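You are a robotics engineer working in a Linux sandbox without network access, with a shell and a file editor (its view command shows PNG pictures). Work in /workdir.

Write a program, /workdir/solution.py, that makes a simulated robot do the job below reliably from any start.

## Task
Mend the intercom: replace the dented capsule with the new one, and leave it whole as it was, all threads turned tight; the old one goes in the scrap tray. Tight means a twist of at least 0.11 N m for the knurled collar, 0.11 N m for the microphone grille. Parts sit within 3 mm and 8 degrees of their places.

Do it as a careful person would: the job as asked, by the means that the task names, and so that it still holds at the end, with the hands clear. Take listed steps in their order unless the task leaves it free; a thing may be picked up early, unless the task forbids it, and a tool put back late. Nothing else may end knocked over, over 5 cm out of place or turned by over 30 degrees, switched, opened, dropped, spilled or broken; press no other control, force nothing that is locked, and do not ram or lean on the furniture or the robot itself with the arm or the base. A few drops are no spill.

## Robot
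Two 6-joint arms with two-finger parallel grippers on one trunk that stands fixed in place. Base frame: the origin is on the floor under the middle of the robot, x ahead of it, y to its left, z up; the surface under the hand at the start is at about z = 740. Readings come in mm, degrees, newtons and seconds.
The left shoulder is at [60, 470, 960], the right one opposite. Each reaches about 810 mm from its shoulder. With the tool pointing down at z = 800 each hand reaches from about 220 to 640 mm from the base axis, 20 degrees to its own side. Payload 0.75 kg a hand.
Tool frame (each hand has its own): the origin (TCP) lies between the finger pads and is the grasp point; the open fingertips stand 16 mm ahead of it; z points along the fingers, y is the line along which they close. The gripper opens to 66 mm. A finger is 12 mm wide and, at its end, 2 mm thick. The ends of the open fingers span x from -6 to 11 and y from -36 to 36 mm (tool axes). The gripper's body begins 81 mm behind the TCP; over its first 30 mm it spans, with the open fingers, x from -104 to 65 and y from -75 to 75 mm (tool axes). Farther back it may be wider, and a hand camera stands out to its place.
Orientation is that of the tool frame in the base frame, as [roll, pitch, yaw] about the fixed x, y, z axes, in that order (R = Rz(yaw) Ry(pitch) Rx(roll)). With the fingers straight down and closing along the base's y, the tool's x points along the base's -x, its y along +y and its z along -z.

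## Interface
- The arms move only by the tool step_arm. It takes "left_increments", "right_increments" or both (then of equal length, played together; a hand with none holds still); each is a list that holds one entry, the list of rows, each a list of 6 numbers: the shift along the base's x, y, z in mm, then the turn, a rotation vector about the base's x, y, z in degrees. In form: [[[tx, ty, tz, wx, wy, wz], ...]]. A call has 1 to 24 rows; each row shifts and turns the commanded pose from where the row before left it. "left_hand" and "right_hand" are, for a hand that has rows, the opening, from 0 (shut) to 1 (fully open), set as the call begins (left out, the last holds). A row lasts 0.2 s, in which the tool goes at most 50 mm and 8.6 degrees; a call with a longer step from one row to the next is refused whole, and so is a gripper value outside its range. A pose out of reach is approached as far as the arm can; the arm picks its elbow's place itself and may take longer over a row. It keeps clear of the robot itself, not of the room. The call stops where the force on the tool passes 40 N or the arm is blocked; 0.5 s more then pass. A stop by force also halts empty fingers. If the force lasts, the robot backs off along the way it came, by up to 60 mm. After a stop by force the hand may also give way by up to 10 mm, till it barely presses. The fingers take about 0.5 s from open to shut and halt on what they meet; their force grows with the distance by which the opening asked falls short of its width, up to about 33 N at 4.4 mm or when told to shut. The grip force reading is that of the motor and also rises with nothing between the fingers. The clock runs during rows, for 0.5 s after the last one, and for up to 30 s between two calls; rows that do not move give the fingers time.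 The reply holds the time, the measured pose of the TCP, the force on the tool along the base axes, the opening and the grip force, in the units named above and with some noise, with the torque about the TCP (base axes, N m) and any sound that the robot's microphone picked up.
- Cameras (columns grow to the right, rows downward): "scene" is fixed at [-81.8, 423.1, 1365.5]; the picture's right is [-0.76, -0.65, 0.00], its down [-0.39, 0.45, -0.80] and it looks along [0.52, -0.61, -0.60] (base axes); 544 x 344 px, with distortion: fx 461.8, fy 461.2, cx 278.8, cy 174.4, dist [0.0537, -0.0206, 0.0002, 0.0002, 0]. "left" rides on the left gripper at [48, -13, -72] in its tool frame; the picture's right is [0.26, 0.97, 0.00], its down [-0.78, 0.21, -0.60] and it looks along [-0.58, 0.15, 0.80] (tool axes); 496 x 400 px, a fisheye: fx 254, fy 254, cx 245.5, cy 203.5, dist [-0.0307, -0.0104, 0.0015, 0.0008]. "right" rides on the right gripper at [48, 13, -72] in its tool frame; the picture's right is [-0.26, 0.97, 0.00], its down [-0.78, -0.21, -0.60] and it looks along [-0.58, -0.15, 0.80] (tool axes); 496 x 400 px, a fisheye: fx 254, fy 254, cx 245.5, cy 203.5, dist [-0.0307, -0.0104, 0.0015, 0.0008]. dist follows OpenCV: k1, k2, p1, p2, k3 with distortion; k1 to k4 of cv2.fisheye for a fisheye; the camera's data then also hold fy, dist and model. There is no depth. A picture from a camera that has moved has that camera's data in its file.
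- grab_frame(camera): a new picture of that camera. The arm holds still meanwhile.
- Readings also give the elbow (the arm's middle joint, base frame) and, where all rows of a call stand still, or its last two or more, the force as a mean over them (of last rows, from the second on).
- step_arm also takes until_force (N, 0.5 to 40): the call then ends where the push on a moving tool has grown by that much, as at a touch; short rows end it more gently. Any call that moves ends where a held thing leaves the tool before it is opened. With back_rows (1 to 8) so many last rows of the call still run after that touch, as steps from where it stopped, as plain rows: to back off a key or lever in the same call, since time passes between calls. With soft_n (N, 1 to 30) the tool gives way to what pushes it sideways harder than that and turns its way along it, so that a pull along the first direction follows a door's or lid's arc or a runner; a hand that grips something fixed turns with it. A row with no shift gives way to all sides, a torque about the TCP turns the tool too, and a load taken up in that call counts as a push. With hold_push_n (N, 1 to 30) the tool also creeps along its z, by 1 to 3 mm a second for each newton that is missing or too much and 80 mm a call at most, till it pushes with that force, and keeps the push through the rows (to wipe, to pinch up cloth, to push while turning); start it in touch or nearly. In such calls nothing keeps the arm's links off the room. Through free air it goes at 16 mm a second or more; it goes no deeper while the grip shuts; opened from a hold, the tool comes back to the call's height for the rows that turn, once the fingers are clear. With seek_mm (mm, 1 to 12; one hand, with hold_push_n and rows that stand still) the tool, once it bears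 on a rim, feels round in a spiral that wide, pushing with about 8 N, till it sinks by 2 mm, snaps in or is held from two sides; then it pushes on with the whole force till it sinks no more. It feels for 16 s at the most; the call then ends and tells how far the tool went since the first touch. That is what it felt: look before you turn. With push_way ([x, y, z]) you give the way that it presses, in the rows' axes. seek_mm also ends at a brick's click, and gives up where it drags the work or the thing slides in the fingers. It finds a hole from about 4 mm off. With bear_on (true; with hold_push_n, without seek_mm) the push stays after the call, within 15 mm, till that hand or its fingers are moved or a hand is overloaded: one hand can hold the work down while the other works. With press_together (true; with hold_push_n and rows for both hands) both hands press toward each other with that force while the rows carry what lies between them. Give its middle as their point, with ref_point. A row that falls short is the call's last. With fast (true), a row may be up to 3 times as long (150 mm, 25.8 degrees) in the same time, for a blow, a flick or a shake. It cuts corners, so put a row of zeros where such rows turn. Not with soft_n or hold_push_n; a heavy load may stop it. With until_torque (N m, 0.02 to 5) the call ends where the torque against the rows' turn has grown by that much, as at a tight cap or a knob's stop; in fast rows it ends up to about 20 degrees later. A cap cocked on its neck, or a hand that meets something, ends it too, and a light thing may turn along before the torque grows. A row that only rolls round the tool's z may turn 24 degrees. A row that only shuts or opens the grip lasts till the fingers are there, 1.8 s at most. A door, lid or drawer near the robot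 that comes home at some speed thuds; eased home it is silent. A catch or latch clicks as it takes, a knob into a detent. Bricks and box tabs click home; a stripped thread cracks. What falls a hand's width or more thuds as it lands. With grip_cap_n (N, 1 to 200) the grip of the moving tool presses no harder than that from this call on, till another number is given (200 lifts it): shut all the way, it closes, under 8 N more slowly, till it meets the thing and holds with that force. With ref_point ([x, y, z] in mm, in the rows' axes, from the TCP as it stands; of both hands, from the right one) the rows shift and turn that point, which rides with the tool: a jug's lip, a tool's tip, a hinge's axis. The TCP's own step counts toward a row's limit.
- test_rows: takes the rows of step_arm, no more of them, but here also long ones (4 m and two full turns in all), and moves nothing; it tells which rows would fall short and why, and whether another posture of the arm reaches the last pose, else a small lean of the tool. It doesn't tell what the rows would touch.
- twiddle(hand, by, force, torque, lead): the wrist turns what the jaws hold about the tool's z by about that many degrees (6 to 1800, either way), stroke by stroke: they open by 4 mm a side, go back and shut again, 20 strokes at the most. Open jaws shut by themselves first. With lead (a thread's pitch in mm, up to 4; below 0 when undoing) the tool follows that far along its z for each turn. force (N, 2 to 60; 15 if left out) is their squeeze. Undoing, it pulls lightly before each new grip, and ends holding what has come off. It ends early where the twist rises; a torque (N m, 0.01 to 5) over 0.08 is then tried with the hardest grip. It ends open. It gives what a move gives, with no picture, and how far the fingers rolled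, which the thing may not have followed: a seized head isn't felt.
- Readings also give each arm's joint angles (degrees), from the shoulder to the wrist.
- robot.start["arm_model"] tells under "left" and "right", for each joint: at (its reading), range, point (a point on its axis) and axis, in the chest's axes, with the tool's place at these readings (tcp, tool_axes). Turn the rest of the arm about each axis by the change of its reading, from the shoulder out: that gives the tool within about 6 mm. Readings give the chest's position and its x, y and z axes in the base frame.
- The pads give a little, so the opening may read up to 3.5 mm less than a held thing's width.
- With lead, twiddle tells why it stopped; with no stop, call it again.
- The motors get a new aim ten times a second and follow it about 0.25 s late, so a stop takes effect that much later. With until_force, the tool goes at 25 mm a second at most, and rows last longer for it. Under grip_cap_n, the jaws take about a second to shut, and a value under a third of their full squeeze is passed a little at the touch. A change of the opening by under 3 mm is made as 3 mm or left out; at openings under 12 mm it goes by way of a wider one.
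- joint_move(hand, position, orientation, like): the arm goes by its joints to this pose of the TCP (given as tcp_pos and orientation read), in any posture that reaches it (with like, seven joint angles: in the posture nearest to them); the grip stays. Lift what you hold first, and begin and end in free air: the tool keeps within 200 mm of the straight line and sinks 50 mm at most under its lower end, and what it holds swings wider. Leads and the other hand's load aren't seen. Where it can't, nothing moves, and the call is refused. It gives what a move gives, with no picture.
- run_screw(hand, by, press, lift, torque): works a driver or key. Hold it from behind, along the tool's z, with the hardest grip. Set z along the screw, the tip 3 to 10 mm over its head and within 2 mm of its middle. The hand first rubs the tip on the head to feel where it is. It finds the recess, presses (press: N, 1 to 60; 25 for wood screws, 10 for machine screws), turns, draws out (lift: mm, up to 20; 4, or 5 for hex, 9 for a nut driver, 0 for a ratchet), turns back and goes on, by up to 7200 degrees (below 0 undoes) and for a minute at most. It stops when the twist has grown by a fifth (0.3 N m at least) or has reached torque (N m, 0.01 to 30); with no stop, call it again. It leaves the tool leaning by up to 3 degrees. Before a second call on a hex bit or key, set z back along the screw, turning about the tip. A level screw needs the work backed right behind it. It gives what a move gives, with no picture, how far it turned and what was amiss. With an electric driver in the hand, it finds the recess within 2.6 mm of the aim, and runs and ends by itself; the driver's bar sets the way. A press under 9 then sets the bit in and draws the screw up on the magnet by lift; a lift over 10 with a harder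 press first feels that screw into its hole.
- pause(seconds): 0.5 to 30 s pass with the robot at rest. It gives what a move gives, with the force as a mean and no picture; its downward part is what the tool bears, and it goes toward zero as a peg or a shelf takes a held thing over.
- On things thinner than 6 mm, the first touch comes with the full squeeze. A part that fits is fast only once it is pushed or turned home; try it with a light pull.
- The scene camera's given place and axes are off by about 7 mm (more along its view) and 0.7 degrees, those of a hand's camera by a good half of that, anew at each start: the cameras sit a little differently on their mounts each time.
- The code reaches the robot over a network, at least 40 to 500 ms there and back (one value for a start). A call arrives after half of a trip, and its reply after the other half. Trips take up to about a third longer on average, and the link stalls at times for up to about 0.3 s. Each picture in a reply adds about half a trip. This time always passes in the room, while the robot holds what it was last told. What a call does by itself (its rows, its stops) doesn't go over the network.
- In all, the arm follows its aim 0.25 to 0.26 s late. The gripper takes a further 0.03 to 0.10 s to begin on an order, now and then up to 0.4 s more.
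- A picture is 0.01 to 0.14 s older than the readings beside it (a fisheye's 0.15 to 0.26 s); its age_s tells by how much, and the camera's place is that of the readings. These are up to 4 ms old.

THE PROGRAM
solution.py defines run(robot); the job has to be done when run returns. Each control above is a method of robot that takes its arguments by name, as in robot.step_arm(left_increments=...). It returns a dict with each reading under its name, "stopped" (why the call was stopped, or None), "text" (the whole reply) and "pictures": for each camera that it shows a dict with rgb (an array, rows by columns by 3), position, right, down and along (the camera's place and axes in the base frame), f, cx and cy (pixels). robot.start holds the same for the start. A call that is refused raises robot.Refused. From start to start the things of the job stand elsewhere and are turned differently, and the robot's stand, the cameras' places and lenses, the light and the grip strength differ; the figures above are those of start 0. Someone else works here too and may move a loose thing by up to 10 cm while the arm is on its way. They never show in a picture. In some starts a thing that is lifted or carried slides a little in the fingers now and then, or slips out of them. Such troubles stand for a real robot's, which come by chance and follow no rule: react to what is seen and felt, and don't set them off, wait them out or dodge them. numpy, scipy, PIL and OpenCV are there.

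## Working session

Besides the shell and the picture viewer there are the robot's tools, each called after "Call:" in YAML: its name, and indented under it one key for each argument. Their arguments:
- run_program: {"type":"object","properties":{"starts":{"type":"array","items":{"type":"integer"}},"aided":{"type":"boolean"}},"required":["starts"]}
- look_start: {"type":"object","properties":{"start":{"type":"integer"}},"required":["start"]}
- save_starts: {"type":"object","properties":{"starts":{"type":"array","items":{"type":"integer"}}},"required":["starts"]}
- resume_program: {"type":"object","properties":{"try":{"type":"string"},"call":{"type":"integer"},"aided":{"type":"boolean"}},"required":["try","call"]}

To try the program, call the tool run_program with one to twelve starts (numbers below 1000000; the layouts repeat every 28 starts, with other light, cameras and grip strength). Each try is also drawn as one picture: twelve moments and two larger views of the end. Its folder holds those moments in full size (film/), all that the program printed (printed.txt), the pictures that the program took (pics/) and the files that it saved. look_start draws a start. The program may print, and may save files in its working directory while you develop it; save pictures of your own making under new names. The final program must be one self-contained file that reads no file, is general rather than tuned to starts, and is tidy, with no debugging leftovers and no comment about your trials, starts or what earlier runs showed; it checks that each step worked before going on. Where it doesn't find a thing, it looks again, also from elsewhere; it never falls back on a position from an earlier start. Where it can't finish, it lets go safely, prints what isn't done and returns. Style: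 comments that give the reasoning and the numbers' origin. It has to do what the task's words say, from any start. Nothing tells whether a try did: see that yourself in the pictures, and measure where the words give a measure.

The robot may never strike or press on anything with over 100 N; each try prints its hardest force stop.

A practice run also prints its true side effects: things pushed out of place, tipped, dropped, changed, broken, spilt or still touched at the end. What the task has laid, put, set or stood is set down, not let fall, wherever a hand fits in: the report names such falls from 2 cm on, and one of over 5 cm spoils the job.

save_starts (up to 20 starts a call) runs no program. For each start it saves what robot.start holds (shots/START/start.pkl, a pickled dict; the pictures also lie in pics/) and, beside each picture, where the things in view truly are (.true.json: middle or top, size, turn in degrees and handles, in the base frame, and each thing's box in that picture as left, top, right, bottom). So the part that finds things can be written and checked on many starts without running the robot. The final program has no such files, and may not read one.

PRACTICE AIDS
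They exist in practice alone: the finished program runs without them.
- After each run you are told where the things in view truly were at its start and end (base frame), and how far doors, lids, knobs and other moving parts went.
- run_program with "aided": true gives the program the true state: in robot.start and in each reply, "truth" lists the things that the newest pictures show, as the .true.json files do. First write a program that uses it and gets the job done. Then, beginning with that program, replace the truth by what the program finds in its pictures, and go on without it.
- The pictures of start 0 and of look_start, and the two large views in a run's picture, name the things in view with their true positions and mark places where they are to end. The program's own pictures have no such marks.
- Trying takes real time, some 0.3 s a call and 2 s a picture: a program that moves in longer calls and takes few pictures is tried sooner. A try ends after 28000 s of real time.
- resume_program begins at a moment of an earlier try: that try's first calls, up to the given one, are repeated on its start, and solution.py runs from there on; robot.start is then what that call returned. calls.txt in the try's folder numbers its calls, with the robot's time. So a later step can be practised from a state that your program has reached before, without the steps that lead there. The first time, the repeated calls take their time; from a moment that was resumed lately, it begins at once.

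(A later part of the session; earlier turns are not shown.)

```bash
cd /workdir && cat dev/p00_head.py dev/p10_view.py dev/p20_shape.py dev/p25_parts.py
```

```text
from contextlib import suppress
from copy import copy
from functools import partial

import numpy as np
import cv2
from scipy import ndimage
from scipy.spatial.transform import Rotation

X, Y, UP = np.eye(3)
DOWN = np.diag([-1., 1., -1.])      # tool axes with the fingers straight down


def turn(vector):
    """Rotation matrix of a rotation vector in degrees."""
    return Rotation.from_rotvec(np.asarray(vector, float), degrees=True).as_matrix()


def turn_of(matrix):
    """Rotation vector, in degrees, of a rotation matrix."""
    return Rotation.from_matrix(matrix).as_rotvec(degrees=True)


def wrap(degrees):
    return (degrees + 180) % 360 - 180


def heading(v):
    """The bearing of a vector seen from above, in degrees."""
    return float(np.degrees(np.arctan2(v[1], v[0])))


def flat(v):
    return np.asarray(v, float) * [1, 1, 0]


def norm(v):
    return float(np.linalg.norm(v))


def unit(v):
    v = np.asarray(v, float)
    return v / (np.linalg.norm(v, axis=-1, keepdims=True) + 1e-12)


def swing(a, b):
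    """The smallest rotation that takes direction a to direction b."""
    a, b = unit(a), unit(b)
    axis = np.cross(a, b)
    return turn(unit(axis) * np.degrees(np.arctan2(norm(axis), a @ b)))


def angle(a, b):
    return float(np.degrees(np.arccos(np.clip(unit(a) @ unit(b), -1, 1))))


def across(axis):
    """Two unit vectors that are square to the axis and to each other."""
    u = unit(np.cross(axis, [0, 1, 0] if abs(axis[1]) < 0.8 else [1, 0, 0]))
    return u, np.cross(axis, u)


# ---------------------------------------------------------------- pictures

# Hue (degrees) and range of strength of each colour, measured in the plane of log(R/G) and log(B/G)
# with the grey mat as its origin. That takes out the light, the shadows and the camera's cast.
COLOURS = {'blue': (122, 0.22, 1), 'green': (-150, 0.22, 1), 'red': (-3, 0.7, 2), 'orange': (-37, 0.75, 2),
           'brown': (-52, 0.5, 1), 'brass': (-74, 0.45, 1), 'yellow': (-80, 1.1, 2)}


class View:
    """A picture with its lens. R and t place the camera in the frame that is worked in."""

    def __init__(self, picture, R=None, t=None, grey=0.):
        self.rgb = np.asarray(picture['rgb'], np.float32)
        self.smooth = cv2.GaussianBlur(self.rgb, (0, 0), 0.6)
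        log = np.log(self.smooth + 6)
        self.tint = (np.dstack([log[..., 0] - log[..., 1], log[..., 2] - log[..., 1], log.mean(2)]) - grey).astype(np.float32)
        self.maps = {}
        self.f = np.array([picture['f'], picture.get('fy', picture['f'])], float)
        self.c = np.array([picture['cx'], picture['cy']], float)
        self.k = np.asarray(picture.get('dist', np.zeros(5)), float)
        self.fisheye = picture.get('model') == 'fisheye'
        if R is None:
            axes = np.array([picture['right'], picture['down'], picture['along']], float).T
            R, t = Rotation.from_matrix(axes).as_matrix(), picture['position']
        self.R, self.t = R, np.array(t, float)
        self.hidden, self.slopes = np.zeros(self.rgb.shape[:2], bool), None
        if self.fisheye:
            # The lens's image circle ends about 255 px from the centre.
            v, u = np.indices(self.hidden.shape)
            self.hidden = np.hypot(u - self.c[0], v - self.c[1]) > 250

    def bend(self, r):
        """The lens's radial factor (the scene lens's tangential terms are below 0.1 px)."""
        k, s = self.k, r * r
        if self.fisheye:
            return 1 + s * (k[0] + s * (k[1] + s * (k[2] + s * k[3])))
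        s = np.minimum(s, 1.5)
        return 1 + s * (k[0] + s * (k[1] + s * k[4]))

    def project(self, points):
        p = (np.asarray(points, float) - self.t) @ self.R
        side = np.hypot(p[..., 0], p[..., 1]) + 1e-9
        r = np.arctan2(side, p[..., 2]) if self.fisheye else side / np.maximum(p[..., 2], 1e-6)
        return self.c + self.f * p[..., :2] * (r * self.bend(r) / side)[..., None]

    def rays(self, pixels):
        p = (np.asarray(pixels, float) - self.c) / self.f
        side = np.hypot(p[..., 0], p[..., 1]) + 1e-9
        r = side
        for _ in range(8):
            r = side / self.bend(r)
        off = r if self.fisheye else np.arctan(r)
        return np.concatenate([p * (np.sin(off) / side)[..., None], np.cos(off)[..., None]], -1) @ self.R.T

    def on_plane(self, pixels, point, normal=UP):
        """Where the pixels' rays meet a plane."""
        rays = self.rays(pixels)
        return self.t + rays * ((point - self.t) @ normal / (rays @ normal))[..., None]

    def shows(self, pixels, margin=3):
        h, w = self.hidden.shape
        u, v = np.round(np.clip(pixels[..., 0], -1, w)).astype(int), np.round(np.clip(pixels[..., 1], -1, h)).astype(int)
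        inside = (u >= margin) & (u < w - margin) & (v >= margin) & (v < h - margin)
        return inside & ~self.hidden[np.clip(v, 0, h - 1), np.clip(u, 0, w - 1)]

    def sample(self, pixels, image=None):
        """The picture's colours at fractional pixels."""
        image = self.smooth if image is None else image
        flat = np.asarray(pixels, np.float32).reshape(-1, 2)
        pad = np.concatenate([flat, np.zeros((-len(flat) % 256 or 256, 2), np.float32)]).reshape(-1, 256, 2)
        out = cv2.remap(image, pad, None, cv2.INTER_LINEAR, borderMode=cv2.BORDER_REPLICATE)
        return out.reshape((-1,) + image.shape[2:])[:len(flat)].reshape(pixels.shape[:-1] + image.shape[2:])

    def likeness(self, colour):
        """A picture of how much each pixel has this colour, from 0 to 1."""
        if colour not in self.maps:
            u, v, light = np.moveaxis(self.tint, 2, 0)
            if colour == 'black':       # under a quarter of the mat's brightness, which no shadow reaches
                like = np.clip(2 * (-1.0 - light), 0, 1)
            elif colour == 'steel':     # has no colour of its own; it shows against the plain mat, but may mirror it
                like = (1 - 0.7 * self.mat()) * np.exp(-0.5 * (np.hypot(u, v) / 0.12) ** 2)
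            else:
                hue, low, high = COLOURS[colour]
                off = wrap(np.degrees(np.arctan2(v, u)) - hue)
                like = np.interp(np.hypot(u, v), [low / 2, low, high, 1.3 * high], [0, 1, 1, 0]) * np.exp(-0.5 * (off / 13) ** 2)
            self.maps[colour] = (like * ~self.hidden).astype(np.float32)
        return self.maps[colour]

    def mat(self):
        """The pixels that show the bare mat: the largest stretch of grey without an edge in it."""
        if 'mat' not in self.maps:
            tint = cv2.GaussianBlur(self.tint, (0, 0), 1.0)
            slope = np.sqrt(sum((cv2.Sobel(tint, cv2.CV_32F, *d, ksize=3) ** 2).sum(2) for d in ((1, 0), (0, 1)))) / 8
            plain = (slope < 0.022) & (np.hypot(tint[..., 0], tint[..., 1]) < 0.14) & (tint[..., 2] > -1.3) & ~self.hidden
            # Grain leaves specks in the mat and gaps in faint edges; both are closed.
            plain = ndimage.binary_opening(ndimage.median_filter(plain, 3), np.ones((5, 5)))
            labels, _ = ndimage.label(plain)
            sizes = np.bincount(labels.ravel(), minlength=2)
            sizes[0] = 0
            self.maps['mat'] = (labels == sizes.argmax()) & plain
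        return self.maps['mat']

    def response(self, pixels, normals):
        """How strongly the picture changes along the normals at these pixels, from 0 to 1."""
        if self.slopes is None:
            soft = cv2.GaussianBlur(self.rgb, (0, 0), 1.0)
            gx, gy = (cv2.Sobel(soft, cv2.CV_32F, *d, ksize=3) / 4 / (np.linalg.norm(soft, axis=2, keepdims=True) + 40)
                      for d in ((1, 0), (0, 1)))
            tensor = np.stack([(gx * gx).sum(2), (gx * gy).sum(2), (gy * gy).sum(2)], -1)
            size = tensor[..., 0] + tensor[..., 2]
            # Doubled-angle form: an edge counts for its direction, and texture cancels out.
            self.slopes = (np.stack([tensor[..., 0] - tensor[..., 2], 2 * tensor[..., 1]], -1)
                           / (size + 0.07 ** 2)[..., None] * ~self.hidden[..., None]).astype(np.float32)
        slope = self.sample(pixels, self.slopes)
        x, y = normals[..., 0], normals[..., 1]
        return np.maximum(slope[..., 0] * (x * x - y * y) + slope[..., 1] * 2 * x * y, 0) ** 2

    def edges(self, pixels, normals, reach, sign=0):
        """Searches each normal for the clearest colour step; gives its offset (px) and contrast.

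        sign +1 takes only steps that brighten along the normal, -1 only those that darken.
        """
        steps = np.arange(-reach - 1.5, reach + 1.51, 0.5)
        along = normals[:, ::-1] * [1, -1]
        line = pixels[:, None] + steps[None, :, None] * normals[:, None]
        colour = sum(self.sample(line + k * along[:, None]) for k in (-1, 0, 1)) / 3
        step = colour[:, 4:] - colour[:, :-4]
        size = np.linalg.norm(step, axis=2)
        # Contrast is counted against the local brightness, so that edges in shadow count too.
        contrast = size / (np.linalg.norm(colour[:, 2:-2], axis=2) + 40)
        contrast = contrast * np.where(sign * np.ones(len(pixels))[:, None].T * step.sum(2).T < 0, 0, 1).T
        offsets = steps[2:-2]
        peak = (size[:, 1:-1] >= size[:, :-2]) & (size[:, 1:-1] > size[:, 2:])
        score = np.sqrt(contrast[:, 1:-1]) * peak * np.exp(-0.5 * (offsets[1:-1] / (0.8 * reach)) ** 2)
        i, best = np.arange(len(pixels)), score.argmax(1) + 1
        before, here, after = size[i, best - 1], size[i, best], size[i, best + 1]
        fine = 0.25 * (before - after) / np.minimum(before - 2 * here + after, -1e-6)
        return offsets[best] + np.clip(fine, -0.5, 0.5), contrast[i, best] * (score.max(1) > 0)


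# ---------------------------------------------------------------- round things

class Shape:
    """A turned body. The profile (radius, height in mm) runs from the foot outward and up.

    marks are further circles that show as a line: creases and changes of colour. mouth is the radius
    of a hole in its foot. paint gives, for each colour, some circles on the surface that have it;
    the first colour is the most telling.
    """

    def __init__(self, profile, marks=(), plain=(), mouth=0., **paint):
        self.profile, self.paint, self.mouth = np.array(profile, float), paint, mouth
        self.marks = np.array([*marks] + [(mouth, 0)] * (mouth > 0), float).reshape(-1, 2)
        self.plain = set(plain)     # corners (2 i) and faces (2 i + 1) whose outline does not show
        self.radius, self.height = self.profile.max(0)
        self.run = np.diff(self.profile, axis=0)        # along each face of the profile, and square to it
        self.out = unit(self.run[:, ::-1] * [1, -1])
        # The section, drawn at 4 px a mm and pared a little, tells what lies inside the body.
        section = np.zeros((int(4 * self.height) + 5, int(4 * self.radius) + 5), np.uint8)
        cv2.fillPoly(section, [np.round(4 * self.profile + [0, 2]).astype(np.int32)], 1)
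        self.section = cv2.erode(section, np.ones((3, 3), np.uint8)) > 0

    def holds(self, points):
        h, w = self.section.shape
        u = np.round(4 * np.hypot(points[..., 0], points[..., 1])).astype(int)
        v = np.round(4 * points[..., 2] + 2).astype(int)
        return self.section[np.clip(v, 0, h - 1), np.minimum(u, w - 1)]

    def facing(self, point):
        """The outward direction of the face nearest to a point (radius, height)."""
        offsets = point - self.profile[:-1]
        share = np.clip((offsets * self.run).sum(1) / (self.run ** 2).sum(1), 0, 1)
        return self.out[np.linalg.norm(offsets - share[:, None] * self.run, axis=1).argmin()]

    def outline(self, eye, spacing):
        """Points and tangents of the lines seen from the eye (own axes), spacing px apart."""
        off, bearing = np.hypot(eye[0], eye[1]) + 1e-9, np.arctan2(eye[1], eye[0])
        run, out, found = self.run, self.out, []

        def step(r, z):
            return spacing * max(np.hypot(off, eye[2] - z), r) / 254

        def circle(r, z):
            a = np.linspace(0, 2 * np.pi, max(int(2 * np.pi * r / step(r, z)), 12), endpoint=False)
            c, s = np.cos(a + bearing), np.sin(a + bearing)
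            return np.cos(a), np.c_[r * c, r * s, np.full(len(a), z)], np.c_[-s, c, 0 * a]

        for i, (r, z) in enumerate(self.profile[:-1]):
            before = i - 1 if i or np.allclose(self.profile[0], self.profile[-1]) else None
            convex = before is not None and run[before, 0] * run[i, 1] - run[before, 1] * run[i, 0] > 0
            if r > 0 and convex and 2 * i not in self.plain:
                cos, points, tangents = circle(r, z)
                faces = [n[0] * (off * cos - r) + n[1] * (eye[2] - z) > 0 for n in (out[before], out[i])]
                rim = faces[0] != faces[1]
                found.append((points[rim], tangents[rim]))
            cos = (r - out[i, 1] * (eye[2] - z) / out[i, 0]) / off if out[i, 0] > 0.05 else 2
            if abs(cos) < 1 and 2 * i + 1 not in self.plain:
                count = int(norm(run[i]) * 0.6 / step(r, z)) + 1
                rz = self.profile[i] + run[i] * (np.arange(count)[:, None] + 0.5) / count
                for a in (bearing + np.arccos(cos), bearing - np.arccos(cos)):
                    lift = np.array([[np.cos(a), np.sin(a), 0], [0, 0, 1]])
                    found.append((rz @ lift, np.tile(unit(run[i]) @ lift, (count, 1))))
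        found += [circle(r, z)[1:] for r, z in self.marks] + [(np.zeros((0, 3)),) * 2]
        return np.concatenate([f[0] for f in found]), np.concatenate([f[1] for f in found])


class Body:
    """Shapes stacked on one axis, as (shape, height), with the place of the foot and the axis."""

    def __init__(self, stack, foot, axis=UP):
        self.stack = [(stack, 0.)] if isinstance(stack, Shape) else list(stack)
        self.foot, self.axis = np.array(foot, float), unit(axis)
        self.profile = np.concatenate([shape.profile + [0, z] for shape, z in self.stack])
        self.radius, self.height = self.profile.max(0)
        self.middle = self.at(self.height / 2)

    def at(self, height):
        return self.foot + self.axis * height

    def moved(self, R, t):
        return Body(self.stack, R @ self.foot + t, R @ self.axis)

    def axes(self):
        return np.array(across(self.axis) + (self.axis,))

    def lowest(self):
        """The height of its lowest point."""
        return self.foot[2] + (self.profile @ [-norm(self.axis[:2]), self.axis[2]]).min()

    def hides(self, points, eye):
        """Which of the points have this body between them and the eye."""
        axes = self.axes()
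        points, eye = (points - self.foot) @ axes.T, (eye - self.foot) @ axes.T
        reach = np.r_[np.arange(0.8, 12, 0.8), np.arange(12, 150, 2.5)]
        way = points[:, None] + unit(eye - points)[:, None] * reach[None, :, None]
        return np.any([shape.holds(way - UP * z).any(1) for shape, z in self.stack], 0)

    def visible(self, view, points, others):
        seen = view.shows(view.project(points))
        for body in (self,) + tuple(others):
            seen[seen] = ~body.hides(points[seen], view.t)
        return seen

    def coat(self, view, others=()):
        """Its visible patches of paint, as (colour, points). Faces that are seen edge on, or that glare, are left out."""
        a = np.linspace(0, 2 * np.pi, 16, endpoint=False)
        circle, patches = np.c_[np.cos(a), np.sin(a)] @ self.axes()[:2], []
        for shape, base in self.stack:
            for colour, circles in shape.paint.items():
                points = np.concatenate([self.at(base + z) + r * circle for r, z in circles])
                normals = np.concatenate([r * circle + z * self.axis for r, z in map(shape.facing, circles)])
                glare = view.sample(view.project(points))[:, 1] > 240
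                points = points[((unit(view.t - points) * normals).sum(1) > 0.2) & ~glare]
                patches.append((colour, points[self.visible(view, points, others)]))
        return [(colour, points) for colour, points in patches if len(points) > 2]

    def outline(self, view, others=(), spacing=2.5):
        """The visible lines: points, their pixels, and their normals in the picture."""
        axes = self.axes()
        eye = axes @ (view.t - self.foot)
        found = [shape.outline(eye - UP * z, spacing) for shape, z in self.stack]
        points = np.concatenate([f[0] + UP * z for f, (_, z) in zip(found, self.stack)]) @ axes + self.foot
        tangents = np.concatenate([f[1] for f in found]) @ axes
        seen = self.visible(view, points, others)
        points, pixels = points[seen], view.project(points[seen])
        return points, pixels, unit(view.project(points + 0.1 * tangents[seen]) - pixels)[:, ::-1] * [1, -1]


def painted(view, coat, move=lambda points: points):
    """How well the picture has the colours of a coat, from 0 to 1."""
    shares = [view.sample(view.project(move(points)), view.likeness(colour)).mean(-1) for colour, points in coat]
    return np.average(shares, 0, [len(points) ** 0.5 for _, points in coat]) if shares else 0.


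def fit(view, body, shift=10., tilt=3., others=(), reaches=(5, 3, 2, 1.5)):
    """Moves the body till its outline lies on the edges in the picture.

    shift (mm) and tilt (degrees, about each axis) tell how far it may be from where it is given;
    each is one number or three. The answer carries `support`, the share of its outline that met an
    edge, and `match`, the geometric mean of that and of how well the colours agree.
    """
    prior = 1 / np.r_[shift * np.ones(3), tilt * np.ones(3)] ** 2
    total, now, support = np.zeros(6), Body(body.stack, body.foot, body.axis), 0.
    for reach in reaches:
        points, pixels, normals = now.outline(view, others)
        if len(points) < 15:
            support = 0.
            break
        gap, contrast = view.edges(pixels, normals, reach)
        moves = list(np.eye(3)) + [np.cross(a, points - now.middle) * np.pi / 180 for a in np.eye(3)]
        A = np.stack([((view.project(points + 0.05 * m) - pixels) * normals).sum(1) / 0.05 for m in moves], 1)
        weight, change = np.clip((contrast - 0.025) / 0.15, 0, 1), np.zeros(6)
        for scale in np.geomspace(0.6 * reach, 0.25 * reach, 6):
            # Neighbouring points share their errors, so each counts as good to about 1 px only.
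            w = weight / (1 + ((gap - A @ change) / scale) ** 2) ** 2
            change = np.linalg.solve(A.T @ (A * w[:, None]) + np.diag(prior), A.T @ (w * gap) - prior * total)
        total += change
        axis = turn(change[3:]) @ now.axis
        now = Body(body.stack, now.middle + change[:3] - axis * body.height / 2, axis)
        support = float(np.mean((np.abs(gap - A @ change) < 0.7) & (weight > 0.1)))
    now.support, now.match = support, float(np.sqrt(support * painted(view, now.coat(view, others))))
    return now


def slide(view, body, spans, others=(), keep=3):
    """Tries the body at all sums of some shifts, each given as (step, steps to either side).

    Gives the best few that lie apart, as (score, body).
    """
    points, _, normals = body.outline(view, others, 4)
    if len(points) < 8:
        return [(0., body)]
    points, normals = (a[::len(points) // 120 + 1] for a in (points, normals))
    counts = np.stack(np.meshgrid(*[np.arange(-n, n + 1) for _, n in spans]), -1).reshape(-1, 1, len(spans))
    shifts = counts @ np.array([step for step, _ in spans], float)
    pixels = view.project(points + shifts)
    score = view.response(pixels, normals).mean(1) + 0.5 * painted(view, body.coat(view, others), shifts.__add__)
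    best = []
    for _ in range(keep):
        i = score.argmax()
        best.append((score[i], Body(body.stack, body.foot + shifts[i, 0], body.axis)))
        score[np.linalg.norm(pixels[:, ::8] - pixels[i, ::8], axis=2).mean(1) < 3] = -1
    return best


def search(view, body, radius, depth=0., shift=10., tilt=3., others=(), plane=UP):
    """Like fit, for a body that may be radius mm away in a plane (given by its normal) and depth mm along the sight.

    The depth should be short, since a rim that is near looks much like a wider one farther off.
    """
    sight = body.middle - view.t
    pace = 1.3 * norm(sight) / view.f[0]
    spans = [(pace * a, int(np.ceil(radius / pace))) for a in across(plane)]
    spans.append((0.03 * sight, int(np.ceil(depth / (0.03 * norm(sight))))))
    tries = [fit(view, b, shift, tilt, others, (3, 2, 1.5)) for _, b in slide(view, body, spans, others)]
    return max(tries, key=lambda b: b.support + b.match)


def gaping(view, body):
    """The contrast round the mouth of a body that seems to stand on its head: over 0.1 if it does, else 0."""
    a = np.linspace(0, 2 * np.pi, 32, endpoint=False)
    circle = np.c_[np.cos(a), np.sin(a)] @ body.axes()[:2] * body.stack[0][0].mouth
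    pixels = view.project(body.foot + circle)
    contrast = view.edges(pixels, unit(view.project(body.foot + 1.01 * circle) - pixels), 1.5, 1)[1]
    return float(np.percentile(contrast, 35))


def resting(stack, table):
    """The ways in which a body can rest on the table: upright, on its head, and on its side. A ring has no head."""
    def laid(axis):
        return Body(stack, UP * (table - Body(stack, 0 * UP, axis).lowest()), axis)

    ends = [UP] if laid(UP).height < laid(UP).radius / 2 else [UP, -UP]
    side = min((turn([0, t, 0]) @ UP for t in range(80, 110)), key=lambda axis: laid(axis).middle[2])
    return [laid(axis) for axis in ends + [turn(UP * yaw) @ side for yaw in range(0, 360, 20)]]


def find(view, stack, table, allowed, others=(), high=6.):
    """Looks for a body on the table, or so high over it, starting from the patches of its colours; best fit first."""
    poses, tries, seeds = resting(stack, table), [], []
    size = view.f[0] * poses[0].radius / (view.t[2] - table)        # px, roughly
    for colour in list(poses[0].stack[0][0].paint)[:2]:
        patch = cv2.GaussianBlur(view.likeness(colour), (0, 0), 0.3 * size)
        rows, columns = np.nonzero((patch == ndimage.maximum_filter(patch, int(2 * size))) & (patch > 0.08))
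        pixels = np.c_[columns, rows][np.argsort(-patch[rows, columns])]
        pixels = pixels[view.rays(pixels)[:, 2] < -0.5]
        seeds += [pixel for pixel in pixels if allowed(view.on_plane(pixel, poses[0].middle))][:4]
    for pixel in seeds:
        for pose in poses:
            body = pose.moved(np.eye(3), view.on_plane(pixel, pose.middle) - pose.middle)
            pace = 2 * norm(body.middle - view.t) / view.f[0]
            steps = int(0.6 * max(body.radius, body.height) / pace) + 1
            tries += slide(view, body, [(pace * a, steps) for a in np.eye(3)[:2]], others, 1)
    tries.sort(key=lambda t: -t[0])
    found = [search(view, body, 3, 8, 10, (2, 2, 10), others)
             for way in (1, 0, -1) for _, body in [t for t in tries if round(t[1].axis[2]) == way][:3]]
    for body in found:
        gap = body.lowest() - table
        body.match -= 0.015 * max(-gap - 8, gap - high, 0)      # it must not float
        # Head and foot have much the same outline. A mouth tells them apart; else upright is likelier.
        if body.axis[2] < -0.5:
            body.match += -0.05 if not body.stack[0][0].mouth else 0.2 if gaping(view, body) > 0.05 else -0.2
    return sorted(found, key=lambda body: -body.match)


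# ---------------------------------------------------------------- the parts

class Part(Shape):
    """A shape that gets handled.

    seat: the height of its foot over the stand's foot; entry: the same where the close fit begins.
    thread: by how much a threaded part rests higher before it is screwed down.
    grip: where the pads take it, over its own foot.
    x: where its axis lies across the pads, in tool axes; what gets turned must lie on the tool's axis.
    force, shut: the squeeze in N and the opening asked; the foam and the rubber go out of round in a harder grip.
    """

    def __init__(self, name, *shape, seat, entry, grip, x, thread=0., force=200., shut=0., **paint):
        super().__init__(*shape, **paint)
        self.name, self.seat, self.entry, self.thread = name, seat, entry, thread
        self.grip, self.x, self.force, self.shut = grip, x, force, shut
        self.opening = min(2 * self.radius + 17, 66.)
        # Let go at a little over half the lean that would topple it, it rocks back onto its foot.
        self.slant = min(0.55 * heading([self.height / 2, self.profile[1, 0]]), 25)


# Profiles measured in hand-camera pictures from many sides (radius, height in mm).
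STAND = Shape([(0, 0), (55.7, 0.6), (56, 9.1), (24.7, 15.7), (18.8, 21.7), (24.6, 54.3), (24.6, 62), (0, 62)],
              [(23.9, 19.6), (56, 9.1)], range(7, 13), blue=[(52, 10), (42, 12.2), (32, 14.3)])
BOSS = Shape([(0, 0), (20.5, 0), (21.1, 4.6), (19, 6), (0, 6)], (), (2, 5, 6))
SOCKET = Shape([(0, 0), (14, 0), (13.7, 7.1), (8.2, 7.1), (8.2, 1), (0, 1)], [(8.2, 7.15)], (2, 6))
BARE = [(STAND, 0), (BOSS, 62), (SOCKET, 68)]
OLD = Part('dented capsule',
           [(0, 0), (7.7, 0), (7.7, 7), (13.1, 7), (13, 8.1), (10.2, 8.6), (9.8, 30.2), (0, 30.2)], [(9.2, 30.3)],
           seat=69, entry=76, grip=21.5, x=4, brown=[(10.1, 17), (10, 25), (6, 30.2)], black=[(7.7, 3), (4, 0)])
NEW = Part('new capsule',
           [(0, 0), (7.9, 0), (7.9, 7), (13.1, 7), (12.8, 8), (10.2, 8.6), (10.2, 28.9), (7.5, 31), (0, 31)],
           [(7.2, 31), (10.3, 19.4), (10.2, 23.9)], seat=69, entry=76, grip=17, x=3,
           yellow=[(4, 31)], black=[(7.9, 3), (4, 0)], blue=[(10.2, 21.6)], brass=[(11.7, 8.3), (11, 7)])
RING = Part('shock ring', [(10.4, 0), (13.5, 0), (13.4, 5.5), (10.4, 5.7), (10.4, 0)],
            seat=78, entry=100, grip=6.5, x=4, shut=22.5, orange=[(13.5, 2.7), (12, 5.6), (12, 0)])
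COLLAR = Part('knurled collar', [(14, 0), (17.9, 0), (17.8, 18.3), (10.4, 19.4), (10.4, 16), (14, 16), (14, 0)], (), (0, 10),
              seat=68, entry=85, grip=12, x=0, thread=2.3,
              brass=[(17.9, 6), (17.9, 13), (15.5, 18.7), (12.5, 19.1), (16, 0)])
FILTER = Part('pop filter', [(0, 0), (17.2, 0), (16.9, 16.2), (14, 21.1), (0, 21.6)],
              mouth=10.6, seat=88, entry=100, grip=11, x=3, force=10., shut=31.,
              yellow=[(17.1, 8), (11, 21.3), (5, 21.5), (14, 0)])
GRILLE = Part('grille', [(0, 0), (25.1, 0), (25.1, 47.3), (22.5, 54.5), (0, 57)], [(22.3, 54.7), (25.1, 0)], (2, 7),
              mouth=21.6, seat=62, entry=68, grip=27, x=0, thread=2.3,
              steel=[(25.1, 10), (25.1, 25), (25.1, 40), (18, 55), (9, 56), (23.3, 0)])
STACKING = [(OLD, NEW), (RING,), (COLLAR,), (FILTER,), (GRILLE,)]       # as the leaflet shows it
```

```bash
cd /workdir && cat dev/p15_mount.py dev/p30_arm.py dev/p40_scene.py
```

```text
# ---------------------------------------------------------------- the hand cameras

# The right camera's nominal place and axes in the tool frame; the left one is its mirror image.
MOUNT_AT = np.array([48.3, 12.9, -72.])
MOUNT_AXES = np.array([[-0.2559, -0.7758, -0.5768], [0.9667, -0.2052, -0.1528], [0.0002, -0.5967, 0.8025]])
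# Three straight edges of each finger (back, end, pad) as the hand's own camera sees them, measured
# in its pictures: two points each, in tool axes, y counted outward from the pad. The finger on the
# camera's side comes first.
FINGER_EDGES = np.array([
    [[[8.16, 2.04, 15.11], [15.07, 17.0, -19.51]],
     [[6.75, -0.04, 15.93], [1.69, -0.14, 15.64]],
     [[-2.47, 0.06, 13.91], [-22.38, 5.5, -40.67]]],
    [[[8.14, 2.3, 14.75], [15.21, 16.83, -19.69]],
     [[6.77, -0.01, 15.9], [1.71, -0.12, 15.67]],
     [[-2.51, 0.12, 13.83], [-22.6, 5.9, -40.62]]]])


class Mount:
    """Where a hand's camera truly sits on its gripper; its own fingers serve as the gauge."""

    def __init__(self, hand):
        self.side = 1 if hand == 'right' else -1
        self.nominal = np.diag([1, self.side, 1]) @ Rotation.from_matrix(MOUNT_AXES).as_matrix() @ np.diag([self.side, 1, 1])
        self.R, self.t, self.grey = self.nominal, MOUNT_AT * [1, self.side, 1], 0.

    def fingers(self, width):
        """The ends of the six finger edges at this opening."""
        ends = FINGER_EDGES.copy()
        ends[..., 1] = (ends[..., 1] + width / 2) * np.array([1, -1])[:, None, None] * self.side
        return ends

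    def finger_lines(self, view, width):
        points, tangents = [], []
        for finger, ends in zip((self.side, -self.side), self.fingers(width)):
            for (a, b), count in zip(ends, (25, 6, 40)):
                points.append(a + (b - a) * np.linspace(0, 1, count)[:, None])
                tangents.append(np.tile(finger * unit(b - a), (count, 1)))
        points = np.concatenate(points)
        pixels = view.project(points)
        normals = unit(view.project(points + 0.1 * np.concatenate(tangents)) - pixels)[:, ::-1] * [1, -1]
        inward = np.tile(np.repeat([-1, 1, 1], (25, 6, 40)), 2)
        return points, pixels, normals * inward[:, None]

    def calibrate(self, shots):
        """Fits the mount to (picture, opening) pairs; gives the share of the edges that was met."""
        start = MOUNT_AT * [1, self.side, 1]
        views = [(View(picture, self.nominal, start), width) for picture, width in shots]
        view, width = views[0]
        tints = view.tint[~view.hidden]     # the brighter half of the picture is nearly all mat
        self.grey = np.median(tints[tints[:, 2] > np.median(tints[:, 2])], 0)
        points, _, normals = (a[::2] for a in self.finger_lines(view, width))
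        grid = np.stack(np.meshgrid(np.arange(-12., 13), np.arange(-12., 13), np.arange(-12., 13, 2)), -1).reshape(-1, 3)
        pixels, light = view.project(points - grid[:, None]), np.log(view.smooth.mean(2) + 10)
        darker = view.sample(pixels - 2.5 * normals, light) - view.sample(pixels + 2.5 * normals, light)
        error = np.r_[grid[np.clip(darker, -0.5, 0.5).mean(1).argmax()], 0, 0, 0]
        prior = 1 / np.r_[4, 4, 4, 0.3, 0.3, 0.3] ** 2      # the mounts' stated scatter, mm and degrees
        for reach in (5, 3, 2, 2):
            rows, gaps, weights = [], [], []
            for view, width in views:
                view.R, view.t = turn(error[3:]) @ self.nominal, start + error[:3]
                points, pixels, normals = self.finger_lines(view, width)
                gap, contrast = view.edges(pixels, normals, reach, -1)
                moves = list(np.eye(3)) + [np.cross(a, points - view.t) * np.pi / 180 for a in np.eye(3)]
                rows.append(np.stack([((view.project(points - 0.05 * m) - pixels) * normals).sum(1) / 0.05
                                      for m in moves], 1))
                gaps.append(gap)
                weights.append((contrast > 0.25) & view.shows(pixels))
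            A, gap, weight = np.concatenate(rows), np.concatenate(gaps), np.concatenate(weights)
            change = np.zeros(6)
            for scale in np.geomspace(0.5 * reach, 0.15 * reach, 5):
                w = 0.5 * weight / (1 + ((gap - A @ change) / scale) ** 2)
                change = np.linalg.solve(A.T @ (A * w[:, None]) + np.diag(prior), A.T @ (w * gap) - prior * error)
            error = error + change
        self.R, self.t = turn(error[3:]) @ self.nominal, start + error[:3]
        return float(np.mean(weight & (np.abs(gap - A @ change) < 0.6)))

    def view(self, picture, width):
        """The picture in tool axes, with the fingers blanked out."""
        view = View(picture, self.R, self.t, self.grey)
        mask = np.zeros(view.hidden.shape, np.uint8)
        for finger, (back, end, pad) in zip((self.side, -self.side), self.fingers(width)):
            y = finger * width / 2
            corners = np.array([[10, y, 16], end[1], pad[0], pad[1] + 0.55 * (pad[1] - pad[0]),
                                [20, y + finger * 60, -70], [36, y + finger * 30, -45], back[1], back[0]])
            rim = np.concatenate([np.linspace(a, b, 8) for a, b in zip(corners, np.roll(corners, -1, 0))])
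            cv2.fillPoly(mask, [np.round(view.project(rim)).astype(np.int32)], 1)
        view.hidden = view.hidden | (cv2.dilate(mask, np.ones((5, 5), np.uint8)) > 0)
        return view


# ---------------------------------------------------------------- the arms

JOINTS = [0, 1, 3, 4, 5, 6]     # the third of the seven readings is no joint
ROLL = 160.                     # the last joint's range, less a margin of 15 degrees
OPEN = 66.                      # mm between the open pads
TOOL = 200.                     # from the wrist to the TCP
REACH = 585.                    # from the shoulder to the wrist; at 606 mm the elbow is straight and has no control
# N m for each degree that a joint trails its aim, found by pressing on the table.
STIFF = np.array([0.75, 4.6, 4.0, 0.18, 0.65, 0.18])
SAG = np.array([0.4, 1.5, 1.2, 1., 1., 0.5])    # by so many degrees each joint's sag changes with posture and load


class Trouble(Exception):
    """A step did not work; the text tells what is amiss."""


class Lost(Trouble):
    """A thing is not where it should be."""

    def __init__(self, shape):
        super().__init__(f'the {getattr(shape, "name", "microphone")} is not where it was')
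        self.shape = shape


def row_between(start, goal):
    """The row of step_arm that leads from one pose to another."""
    return np.r_[goal[0] - start[0], turn_of(goal[1] @ start[1].T)]


class Arm:
    """One arm. Poses are (position, axes) as read, with the axes corrected by `lean`.

    Each joint trails its aim by a sag, plus or minus a slack that depends on the way it last
    went. Both are measured here and added to the aim, so that short moves run straight.
    """

    def __init__(self, robot, hand):
        self.robot, self.hand, self.model = robot, hand, robot.start['arm_model'][hand]
        self.mount, self.tilt = Mount(hand), np.zeros(3)
        self.side = self.mount.side     # the left arm is a mirror image, so its last joint counts the other way
        self.shoulder = np.array(self.model['point'][1]) + robot.start['chest position']
        self.slack = np.array([0.1, 0.6, 0.35, 0.1, 0.2, 0.15])     # degrees, till measure_slack has run
        self.sag, self.way = np.zeros(6), np.zeros(6)
        self.usual = self.sag, self.slack
        self.aim, self.heard = None, ''
        self.read(robot.start)

    def read(self, reply):
        self.reply = reply
        self.heard += ' '.join(line for line in reply.get('text', '').splitlines() if line.startswith('heard'))
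        value = {key[len(self.hand) + 1:]: reply[key] for key in reply if key.startswith(self.hand + '_')}
        self.p = np.array(value['tcp_pos'], float)
        self.R_read = Rotation.from_euler('xyz', value['orientation'], degrees=True).as_matrix()
        self.q = self.joints_for(self.p, self.R_read, np.array(value['joint angles'], float)[JOINTS])
        self.width = float(value['gripper_width'])
        self.force = np.array(value.get('mean force', value['ft_force']), float)
        self.torque = np.array(value['torque'], float)

    def bearing(self, p):
        return heading(p - self.shoulder)

    def lean(self, p):
        """How the tool truly leans from its reading. That stems from the joints, so it swings with the arm."""
        return turn(turn(UP * self.bearing(p)) @ self.tilt)

    @property
    def R(self):
        return self.lean(self.p) @ self.R_read

    def chain(self, q):
        """The tool's position and axes at these joint angles, and the joints' points and axes."""
        R, t = np.eye(3), np.array(self.robot.start['chest position'], float)
        points, axes = [], []
        for j, reading in zip(JOINTS, q):
            point, axis = np.array(self.model['point'][j]), unit(self.model['axis'][j])
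            points.append(R @ point + t)
            axes.append(R @ axis)
            step = turn(axis * (reading - self.model['at'][j]))
            R, t = R @ step, t + R @ (point - step @ point)
        tool = Rotation.from_matrix(np.transpose(self.model['tool_axes'])).as_matrix()
        return R @ self.model['tcp'] + t, R @ tool, np.array(points), np.array(axes)

    def joints_for(self, p, R, q):
        """The joint angles nearest to q that give this pose as read (Newton's method)."""
        for _ in range(25):
            at, axes_now, points, axes = self.chain(q)
            miss = np.r_[p - at, turn_of(R @ axes_now.T)]
            if np.abs(miss).max() < 1e-3:
                break
            jacobian = np.c_[np.radians(np.cross(axes, at - points)), axes].T
            step = np.linalg.solve(jacobian.T @ jacobian + 1e-4 * np.eye(6), jacobian.T @ miss)
            q = q + step * min(1, 25 / np.abs(step).max())
        return q

    def sync(self):
        """A joint move sets the commanded pose outright, so that it is known from then on."""
        for _ in range(3):
            p, R = self.chain(self.q + self.sag)[:2]
            p, orientation = p.round(1), Rotation.from_matrix(R).as_euler('xyz', degrees=True).round(1)
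            self.read(self.robot.joint_move(hand=self.hand, position=p.tolist(), orientation=orientation.tolist(),
                                            like=np.insert(self.q, 2, 0).tolist()))
            self.aim, self.way = (p, Rotation.from_euler('xyz', orientation, degrees=True).as_matrix()), np.zeros(6)
            if not self.reply['stopped']:
                return

    def wake(self):
        self.mount.calibrate([(self.robot.start['pictures'][self.hand], OPEN)])
        self.sync()
        self.grip(OPEN)

    def rest(self):
        """Goes from free air to a place in front of its shoulder, out of the other arm's way."""
        self.go(flat(self.p) + UP * max(self.p[2], self.shoulder[2]))
        self.go(self.shoulder * [1, 0.9, 1] + [200, 0, 110], DOWN)

    def send(self, goals, **options):
        """Leads the commanded pose through these poses, a row for each; tells if it was stopped.

        The robot takes rows to 0.1 mm and 0.01 degrees, so each makes up for the rounding of the last.
        """
        rows, aims = [], [self.aim]
        for goal in goals:
            row = row_between(aims[-1], goal)
            limit = 23 if norm(row[:3]) < 0.5 and norm(np.cross(row[3:], goal[1][:, 2])) < 0.05 else 8.4
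            for parts in range(int(max(norm(row[:3]) / 48, norm(row[3:]) / limit)) + 1, 0, -1):
                row = row_between(aims[-1], goal) / parts
                shift, spin = row[:3].round(1), row[3:].round(2)
                rows.append([*shift.tolist(), *spin.tolist()])
                aims.append((aims[-1][0] + shift, turn(spin) @ aims[-1][1]))
        for first in range(0, len(rows), 24):
            some = rows[first:first + 24]
            self.read(self.robot.step_arm(**{self.hand + '_increments': [some]}, **options))
            self.aim = aims[first + len(some)]
            if self.reply['stopped'] or 'out of reach' in self.reply['text']:
                self.sync()
                return True
        return False

    def path(self, p, R, pace, spin=8., ease=True):
        """Joint angles along the straight way to a pose, at most pace mm and spin degrees a row.

        The last joint turns on its own, the way round that keeps it in its range.
        """
        goal = self.lean(p).T @ R
        shift, tip = p - self.p, turn_of(swing(self.R_read[:, 2], goal[:, 2]))

        def along(shares):
            path = [self.q]
            for s in shares:
                path.append(self.joints_for(self.p + s * shift, turn(s * tip) @ self.R_read, path[-1]))

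        end = along([0.25, 0.5, 0.75, 1])[-1, 5] + self.side * turn_of(self.R_read.T @ turn(-tip) @ goal)[2]
        end = np.clip(wrap(end), -ROLL - 8, ROLL + 8)
        count = max(norm(shift) / pace, (norm(tip) + abs(end - self.q[5])) / spin, 0.1)
        count = int(np.ceil(count * (1.3 if ease else 1)))
        shares = np.arange(1, count + 1) / count
        if ease:
            # Slowing down at the end lets the joints catch up, so that the miss shows the sag.
            shares = shares + 0.9 * shares ** 2 * (1 - shares)
        path = along(shares)
        path[1:, 5] = self.q[5] + shares * (end - self.q[5])
        return path

    def drawn_in(self, p, R):
        """The place nearest to p, and at its height, at which the elbow stays bent."""
        out = p - TOOL * R[:, 2] - self.shoulder
        return p - unit(flat(out)) * max(norm(flat(out)) - np.sqrt((REACH + 10) ** 2 - out[2] ** 2), 0)

    def reaches(self, p, R):
        """Whether this pose leaves the joints room for their slack, and keeps the arm off the robot."""
        path = self.path(p, R, 250, 45, ease=False)
        q = path[-1]
        # The wrist keeps 25 degrees from being straight, where its joints would spin.
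        if not (25 < q[4] < 118 and abs(q[3]) < 110 and abs(q[5]) < ROLL + 7 and q[1] < self.model['range'][1][1] - 4):
            return False
        poses = [self.aim] + [self.chain(q)[:2] for q in path[1:]]
        rows = [row_between(*pair).tolist() for pair in zip(poses, poses[1:])]
        # The answer lists the rows that would fall short, then gives the reason in brackets.
        return f' {len(rows)} (' not in self.robot.test_rows(**{self.hand + '_increments': [rows]})['text']

    def follow(self, path, learn=1., relax=True, **options):
        """Runs the joints along a path; a row of its own first takes up the slack.

        learn is the share of the miss that is put down to sag. relax ends with the aim in the
        middle of the slack, since a joint that is left at its edge creeps on.
        """
        aims, turned = [], path[0]
        for q in path[1:]:
            back = (np.abs(q - turned) > 0.03) & (np.sign(q - turned) != self.way)
            self.way = np.where(back, np.sign(q - turned), self.way)
            if back.any() and not aims:
                aims.append(turned + self.sag + self.slack * self.way)
            turned = np.where(np.sign(q - turned) == self.way, q, turned)
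            aims.append(turned + self.sag + self.slack * self.way)
        way = self.way
        if relax:
            aims += [aims[-1], turned + self.sag]
            self.way = np.zeros(6)
        stopped = self.send([self.chain(q)[:2] for q in aims], **options)
        if not stopped:
            miss = learn * np.abs(way) * (turned - self.q)
            # After a long way the sag is new; after a short one, only the lead for that direction was off.
            change = np.maximum(miss * way / 2, -self.slack) * (np.abs(path[-1] - path[0]).max() < 4)
            sag, slack = self.usual
            # The bounds keep a miss that stems from touching something from being learnt.
            self.sag = np.clip(self.sag + miss - change * way, sag - SAG, sag + SAG)
            self.slack = np.clip(self.slack + change, 0.5 * slack - 0.05, 1.5 * slack + 0.1).clip(0)
        return stopped

    def go(self, p, R=None, pace=35., spin=7.5, **options):
        if self.follow(self.path(np.asarray(p, float), self.R if R is None else R, pace, spin), **options):
            raise Trouble('the arm was stopped on its way')

    def settle(self, p, R, within=0.5, tip=0 * UP):
        """Goes to a pose in free air, so that a point (tool axes) is right within so many mm, or twice that in z.

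        Each joint that moves stops about 0.15 degrees off, by chance. So the last of the miss is
        trimmed away with one joint for each direction, and only with those that are still off.
        """
        force = self.force

        def met():      # in free air, friction changes the force reading by up to 10 N in z, and 25 N sideways
            return norm((self.force - force) * [0.6, 0.6, 1]) > 18

        for _ in range(3):
            if met() or norm(p - self.p) < 2 and norm(turn_of(R @ self.R.T) * [1, 1, 0.3]) < 0.7:
                break
            self.go(p, R, pace=6, learn=0.6)
        for attempt in range(14):
            at = self.p + self.R @ tip
            _, _, points, axes = self.chain(self.q)
            moves = np.radians(np.cross(axes, at - points))
            # Waist, shoulder and wrist; where the wrist swings the same way as the waist, the forearm's roll instead.
            trim = max([0, 1, 4], [0, 1, 3], key=lambda joints: abs(np.linalg.det(moves[joints])))
            moves = moves[trim]
            step = np.linalg.solve(moves.T, p + R @ tip - at)
            off = np.abs(step) * np.linalg.norm(moves, axis=1) > within * (0.8 + 0.04 * attempt) * np.array([1, 2, 1])
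            if not off.any():
                break
            step[off] = np.linalg.lstsq((moves[off] * [1, 1, 1 if off[1] else 0]).T, p + R @ tip - at, rcond=None)[0]
            if met() or norm(p + R @ tip - at) > 10 or self.follow(
                    [self.q, self.q + np.eye(6)[trim].T @ np.clip(step * off, -1, 1)], learn=0.5):
                raise Trouble('the arm does not get to its place')

    def measure_slack(self):
        """Swings all joints by 2.5 degrees to and fro, well beyond their slack."""
        start, misses = self.q, []
        signs = np.array([1, -1, -1, 1, 1, 1])
        for way in (signs, -signs) * 3:
            goal = start + 1.25 * way
            self.follow(np.linspace(self.q, goal, 7), learn=0.)
            misses.append(goal - self.q)
        to, fro = np.mean(misses[0::2], 0), np.mean(misses[1::2], 0)
        self.slack = np.clip(self.slack + signs * (to - fro) / 2, 0.02, 2)
        self.sag = self.sag + (to + fro) / 2
        self.usual = self.sag, self.slack

    def feel(self, goal, R, step=1.5):
        """Goes toward the goal step by step till it meets something, and tells if it did.

        Friction makes the robot's own force stop fire in free air, so a touch is told instead by
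        the tool falling behind by 2.2 mm, or the force rising by 3.5 N over what it was on the way.
        """
        way, q, lags, forces = unit(goal - self.p), self.q, [], []
        for p in np.linspace(self.p, goal, int(norm(goal - self.p) / step) + 2)[1:]:
            q, before = self.joints_for(p, self.lean(p).T @ R, q), q
            stopped = self.follow(np.linspace(before, q, 3), learn=0., relax=False)
            lags.append((p - self.p) @ way)
            forces.append(-self.force @ way)
            if stopped or lags[-1] > 2.2 + np.clip(np.median(lags[:-2] or [0.5]), -1, 1.5) or (
                    len(forces) > 3 and forces[-1] > np.median(forces[1:-1]) + 3.5):
                return True
        return False

    def push(self, force, start=None):
        """Pushes straight up (N; down if below 0) from the pose as read at the start; tells if stopped.

        A lower aim alone would push aside as well, since the joints differ in stiffness. The
        height and the roll are taken as they are now, so that the force lasts where the work yields.
        """
        p, R = start or (self.p, self.R_read)
        q = np.r_[self.joints_for(flat(p) + UP * self.p[2], R, self.q)[:5], self.q[5]]
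        at, _, points, axes = self.chain(q)
        lead = np.cross(axes, at - points)[:, 2] * force / 1000 / STIFF
        self.way = np.zeros(6)
        return self.send([self.chain(q + self.sag + lead + self.slack * np.clip(lead / 0.1, -1, 1))[:2]] * 3)

    def relax(self):
        self.push(0)

    def roll(self, degrees):
        """Turns the last joint alone, which keeps the tool's place and any push."""
        p, R = self.aim
        return self.send([(p, R @ turn(UP * a)) for a in np.linspace(0, degrees, int(abs(degrees) / 20) + 2)[1:]])

    def stir(self, radius):
        """Leads the aim twice round a level circle, rolling to and fro so that friction can't hold it."""
        p, R = self.aim
        return self.send([(p + radius * min(1, i / 4, (24 - i) / 2) * turn(30 * i * UP) @ X,
                           R @ turn(-15 * np.sin(np.pi * i / 6) * UP)) for i in range(1, 25)])

    def rock(self, vector, pivot):
        """Turns the aim by a rotation vector about a point."""
        (p, R), count = self.aim, int(norm(vector) / 2) + 1
        steps = [turn(vector * (i + 1) / count) for i in range(count)]
        return self.send([(pivot + step @ (p - pivot), step @ R) for step in steps])

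    def grip(self, width, force=200.):
        """Opens to this width, or shuts (0) with at most this force."""
        self.send([self.aim], **{self.hand + '_hand': min(width / OPEN, 1.)}, grip_cap_n=force)

    def look(self):
        """A picture from the hand. It is up to 0.26 s old, but each call ends with half a second of rest."""
        picture = self.robot.grab_frame(camera=self.hand)['pictures'][self.hand]
        given, view = View(picture), self.mount.view(picture, self.width)
        R = given.R @ self.mount.nominal.T
        view.read = R, given.t - R @ (MOUNT_AT * [1, self.mount.side, 1])
        return self.placed(view)

    def placed(self, view):
        """Puts the camera where the reading that came with its picture, and the lean, have it."""
        view.tool = R, p = self.lean(view.read[1]) @ view.read[0], view.read[1]
        view.R, view.t = R @ self.mount.R, R @ self.mount.t + p
        return view


# ---------------------------------------------------------------- the table

CELL = 5.       # mm; the grid covers all of the table that the right hand can reach
GRID = np.stack(np.meshgrid(np.arange(50, 750, CELL), np.arange(-800, 400, CELL), [0.], indexing='ij'), -1)[:, :, 0]
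SLOPE, HALF, DEEP = np.radians(54), 210., 195.      # the leaflet's lean, half its width and its depth


def from_above(view, image, z):
    """A picture laid on the grid at height z, and the cells that it shows from steeper than 30 degrees."""
    points = GRID + UP * z
    pixels = view.project(points)
    shown = view.shows(pixels) & (unit(view.t - points)[..., 2] > 0.5)
    return view.sample(pixels, image.astype(np.float32)) * shown, shown


def find_slab(views, colour, size, z):
    """A flat oblong of one colour: the share of it that was seen, its middle and its turn."""
    maps = [from_above(view, view.likeness(colour), z) for view in views]
    votes = sum(np.minimum(4 * like, 2) - shown for like, shown in maps) / np.maximum(sum(m[1] for m in maps), 1)
    offsets = np.stack(np.meshgrid(*[CELL * np.arange(-22, 23)] * 2, [0.], indexing='ij'), -1)[:, :, 0]
    best = (-1, None, 0)
    for yaw in range(0, 180, 6):
        out = (np.abs(offsets @ turn(UP * yaw))[..., :2] - np.array(size) / 2).max(2)
        inside, around = np.clip(0.5 - out / CELL, 0, 1), (out > 5) * (out < 20) * 1.
        # The colour must end at the oblong's edges, which rules out larger things.
        score = (cv2.filter2D(votes, -1, inside) - cv2.filter2D(np.maximum(votes, 0), -1, around)) / inside.sum()
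        best = max(best, (score.max(), GRID.reshape(-1, 3)[score.argmax()] + UP * z, yaw), key=lambda b: b[0])
    return best


def find_mic(view, stack, table):
    """Tries the whole microphone at each large blue patch. The leaflet's drawings of it fit far worse."""
    labels, count = ndimage.label(cv2.GaussianBlur(view.likeness('blue'), (0, 0), 1.5) > 0.4)
    found = []
    for label in range(1, count + 1):
        pixels = np.argwhere(labels == label)[:, ::-1]
        if len(pixels) > 600 and view.rays(pixels)[:, 2].max() < -0.4:
            points = view.on_plane(pixels, UP * (table + 12))
            middle = flat(points.min(0) + points.max(0)) / 2
            found.append(search(view, Body(stack, middle + UP * table), 25, 20, tilt=2))
    return found


def button_bearing(view, foot):
    """Where the red button lies on the stand, as a bearing from the axis; None if it is hidden."""
    a = np.radians(np.arange(0, 360, 1.5))
    points = foot + np.stack([np.c_[r * np.cos(a), r * np.sin(a), 0 * a + 13] for r in np.arange(32, 50, 2.)])
    pixels = view.project(points)
    u, v, _ = np.moveaxis(view.sample(pixels, view.tint), 2, 0)
    red = ((u > 0.45) & (v > -0.3 * u) & view.shows(pixels)).mean(0)
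    if red.sum() < 3:
        return None
    return heading([red @ np.cos(a), red @ np.sin(a)])


def find_leaflet(views, mic):
    """The middle of the leaflet's foot, and its turn. The pictures show mat round its face, but none through it."""
    heights = (0, 25, 50)
    maps = [np.any([from_above(view, view.mat(), mic[2] + z) for view in views], 0) for z in heights]
    offsets = np.stack(np.meshgrid(*[CELL * np.arange(-54, 55)] * 2, [0.], indexing='ij'), -1)[:, :, 0]
    best = (-np.inf, None, 0)
    for yaw in range(-80, 81, 2):
        back, side, _ = np.moveaxis(offsets @ turn(UP * yaw), 2, 0)
        score = -1e3 * (np.linalg.norm(flat(GRID - mic), axis=2) > 400)
        for z, (free, shown) in zip(heights, maps):
            depth, out = back - z / np.tan(SLOPE), np.abs(side) - HALF
            # The band lies on both sides of the foot and of the two ends, and counts the other way outside.
            band = (depth > (-5 if z else -25)) * (depth < 30) * (out < 40) * np.clip(np.maximum(-depth, out) / CELL, -1, 1)
            score = score + cv2.filter2D(2. * free - shown, -1, band, borderType=cv2.BORDER_CONSTANT)
        best = max(best, (score.max(), GRID.reshape(-1, 3)[score.argmax()] + UP * mic[2], yaw), key=lambda b: b[0])
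    return best[1:]


class Table:
    """What the survey pictures show: the free mat and the leaflet, the only tall thing near the work."""

    def __init__(self, views, mic):
        self.z = mic[2]
        self.free = ndimage.binary_closing(np.any([from_above(view, view.mat(), self.z)[0] for view in views], 0))
        self.room = CELL * ndimage.distance_transform_edt(self.free)
        self.mat = ndimage.binary_closing(self.free, iterations=14)     # also under the things on it
        self.leaflet = find_leaflet(views, mic)

    def at(self, grid, points):
        index = np.clip(np.round((points - GRID[0, 0])[..., :2] / CELL).astype(int), 0, np.array(grid.shape) - 1)
        return grid[index[..., 0], index[..., 1]]

    def off_leaflet(self, points):
        """How far these points are from the leaflet, whose ends are known to 15 mm only; below 0 inside it."""
        back, side, z = np.moveaxis((points - self.leaflet[0]) @ turn(UP * self.leaflet[1]), -1, 0)
        return np.max([z * np.cos(SLOPE) - back * np.sin(SLOPE), np.abs(side) - HALF - 15, back - DEEP - 15], 0)
```

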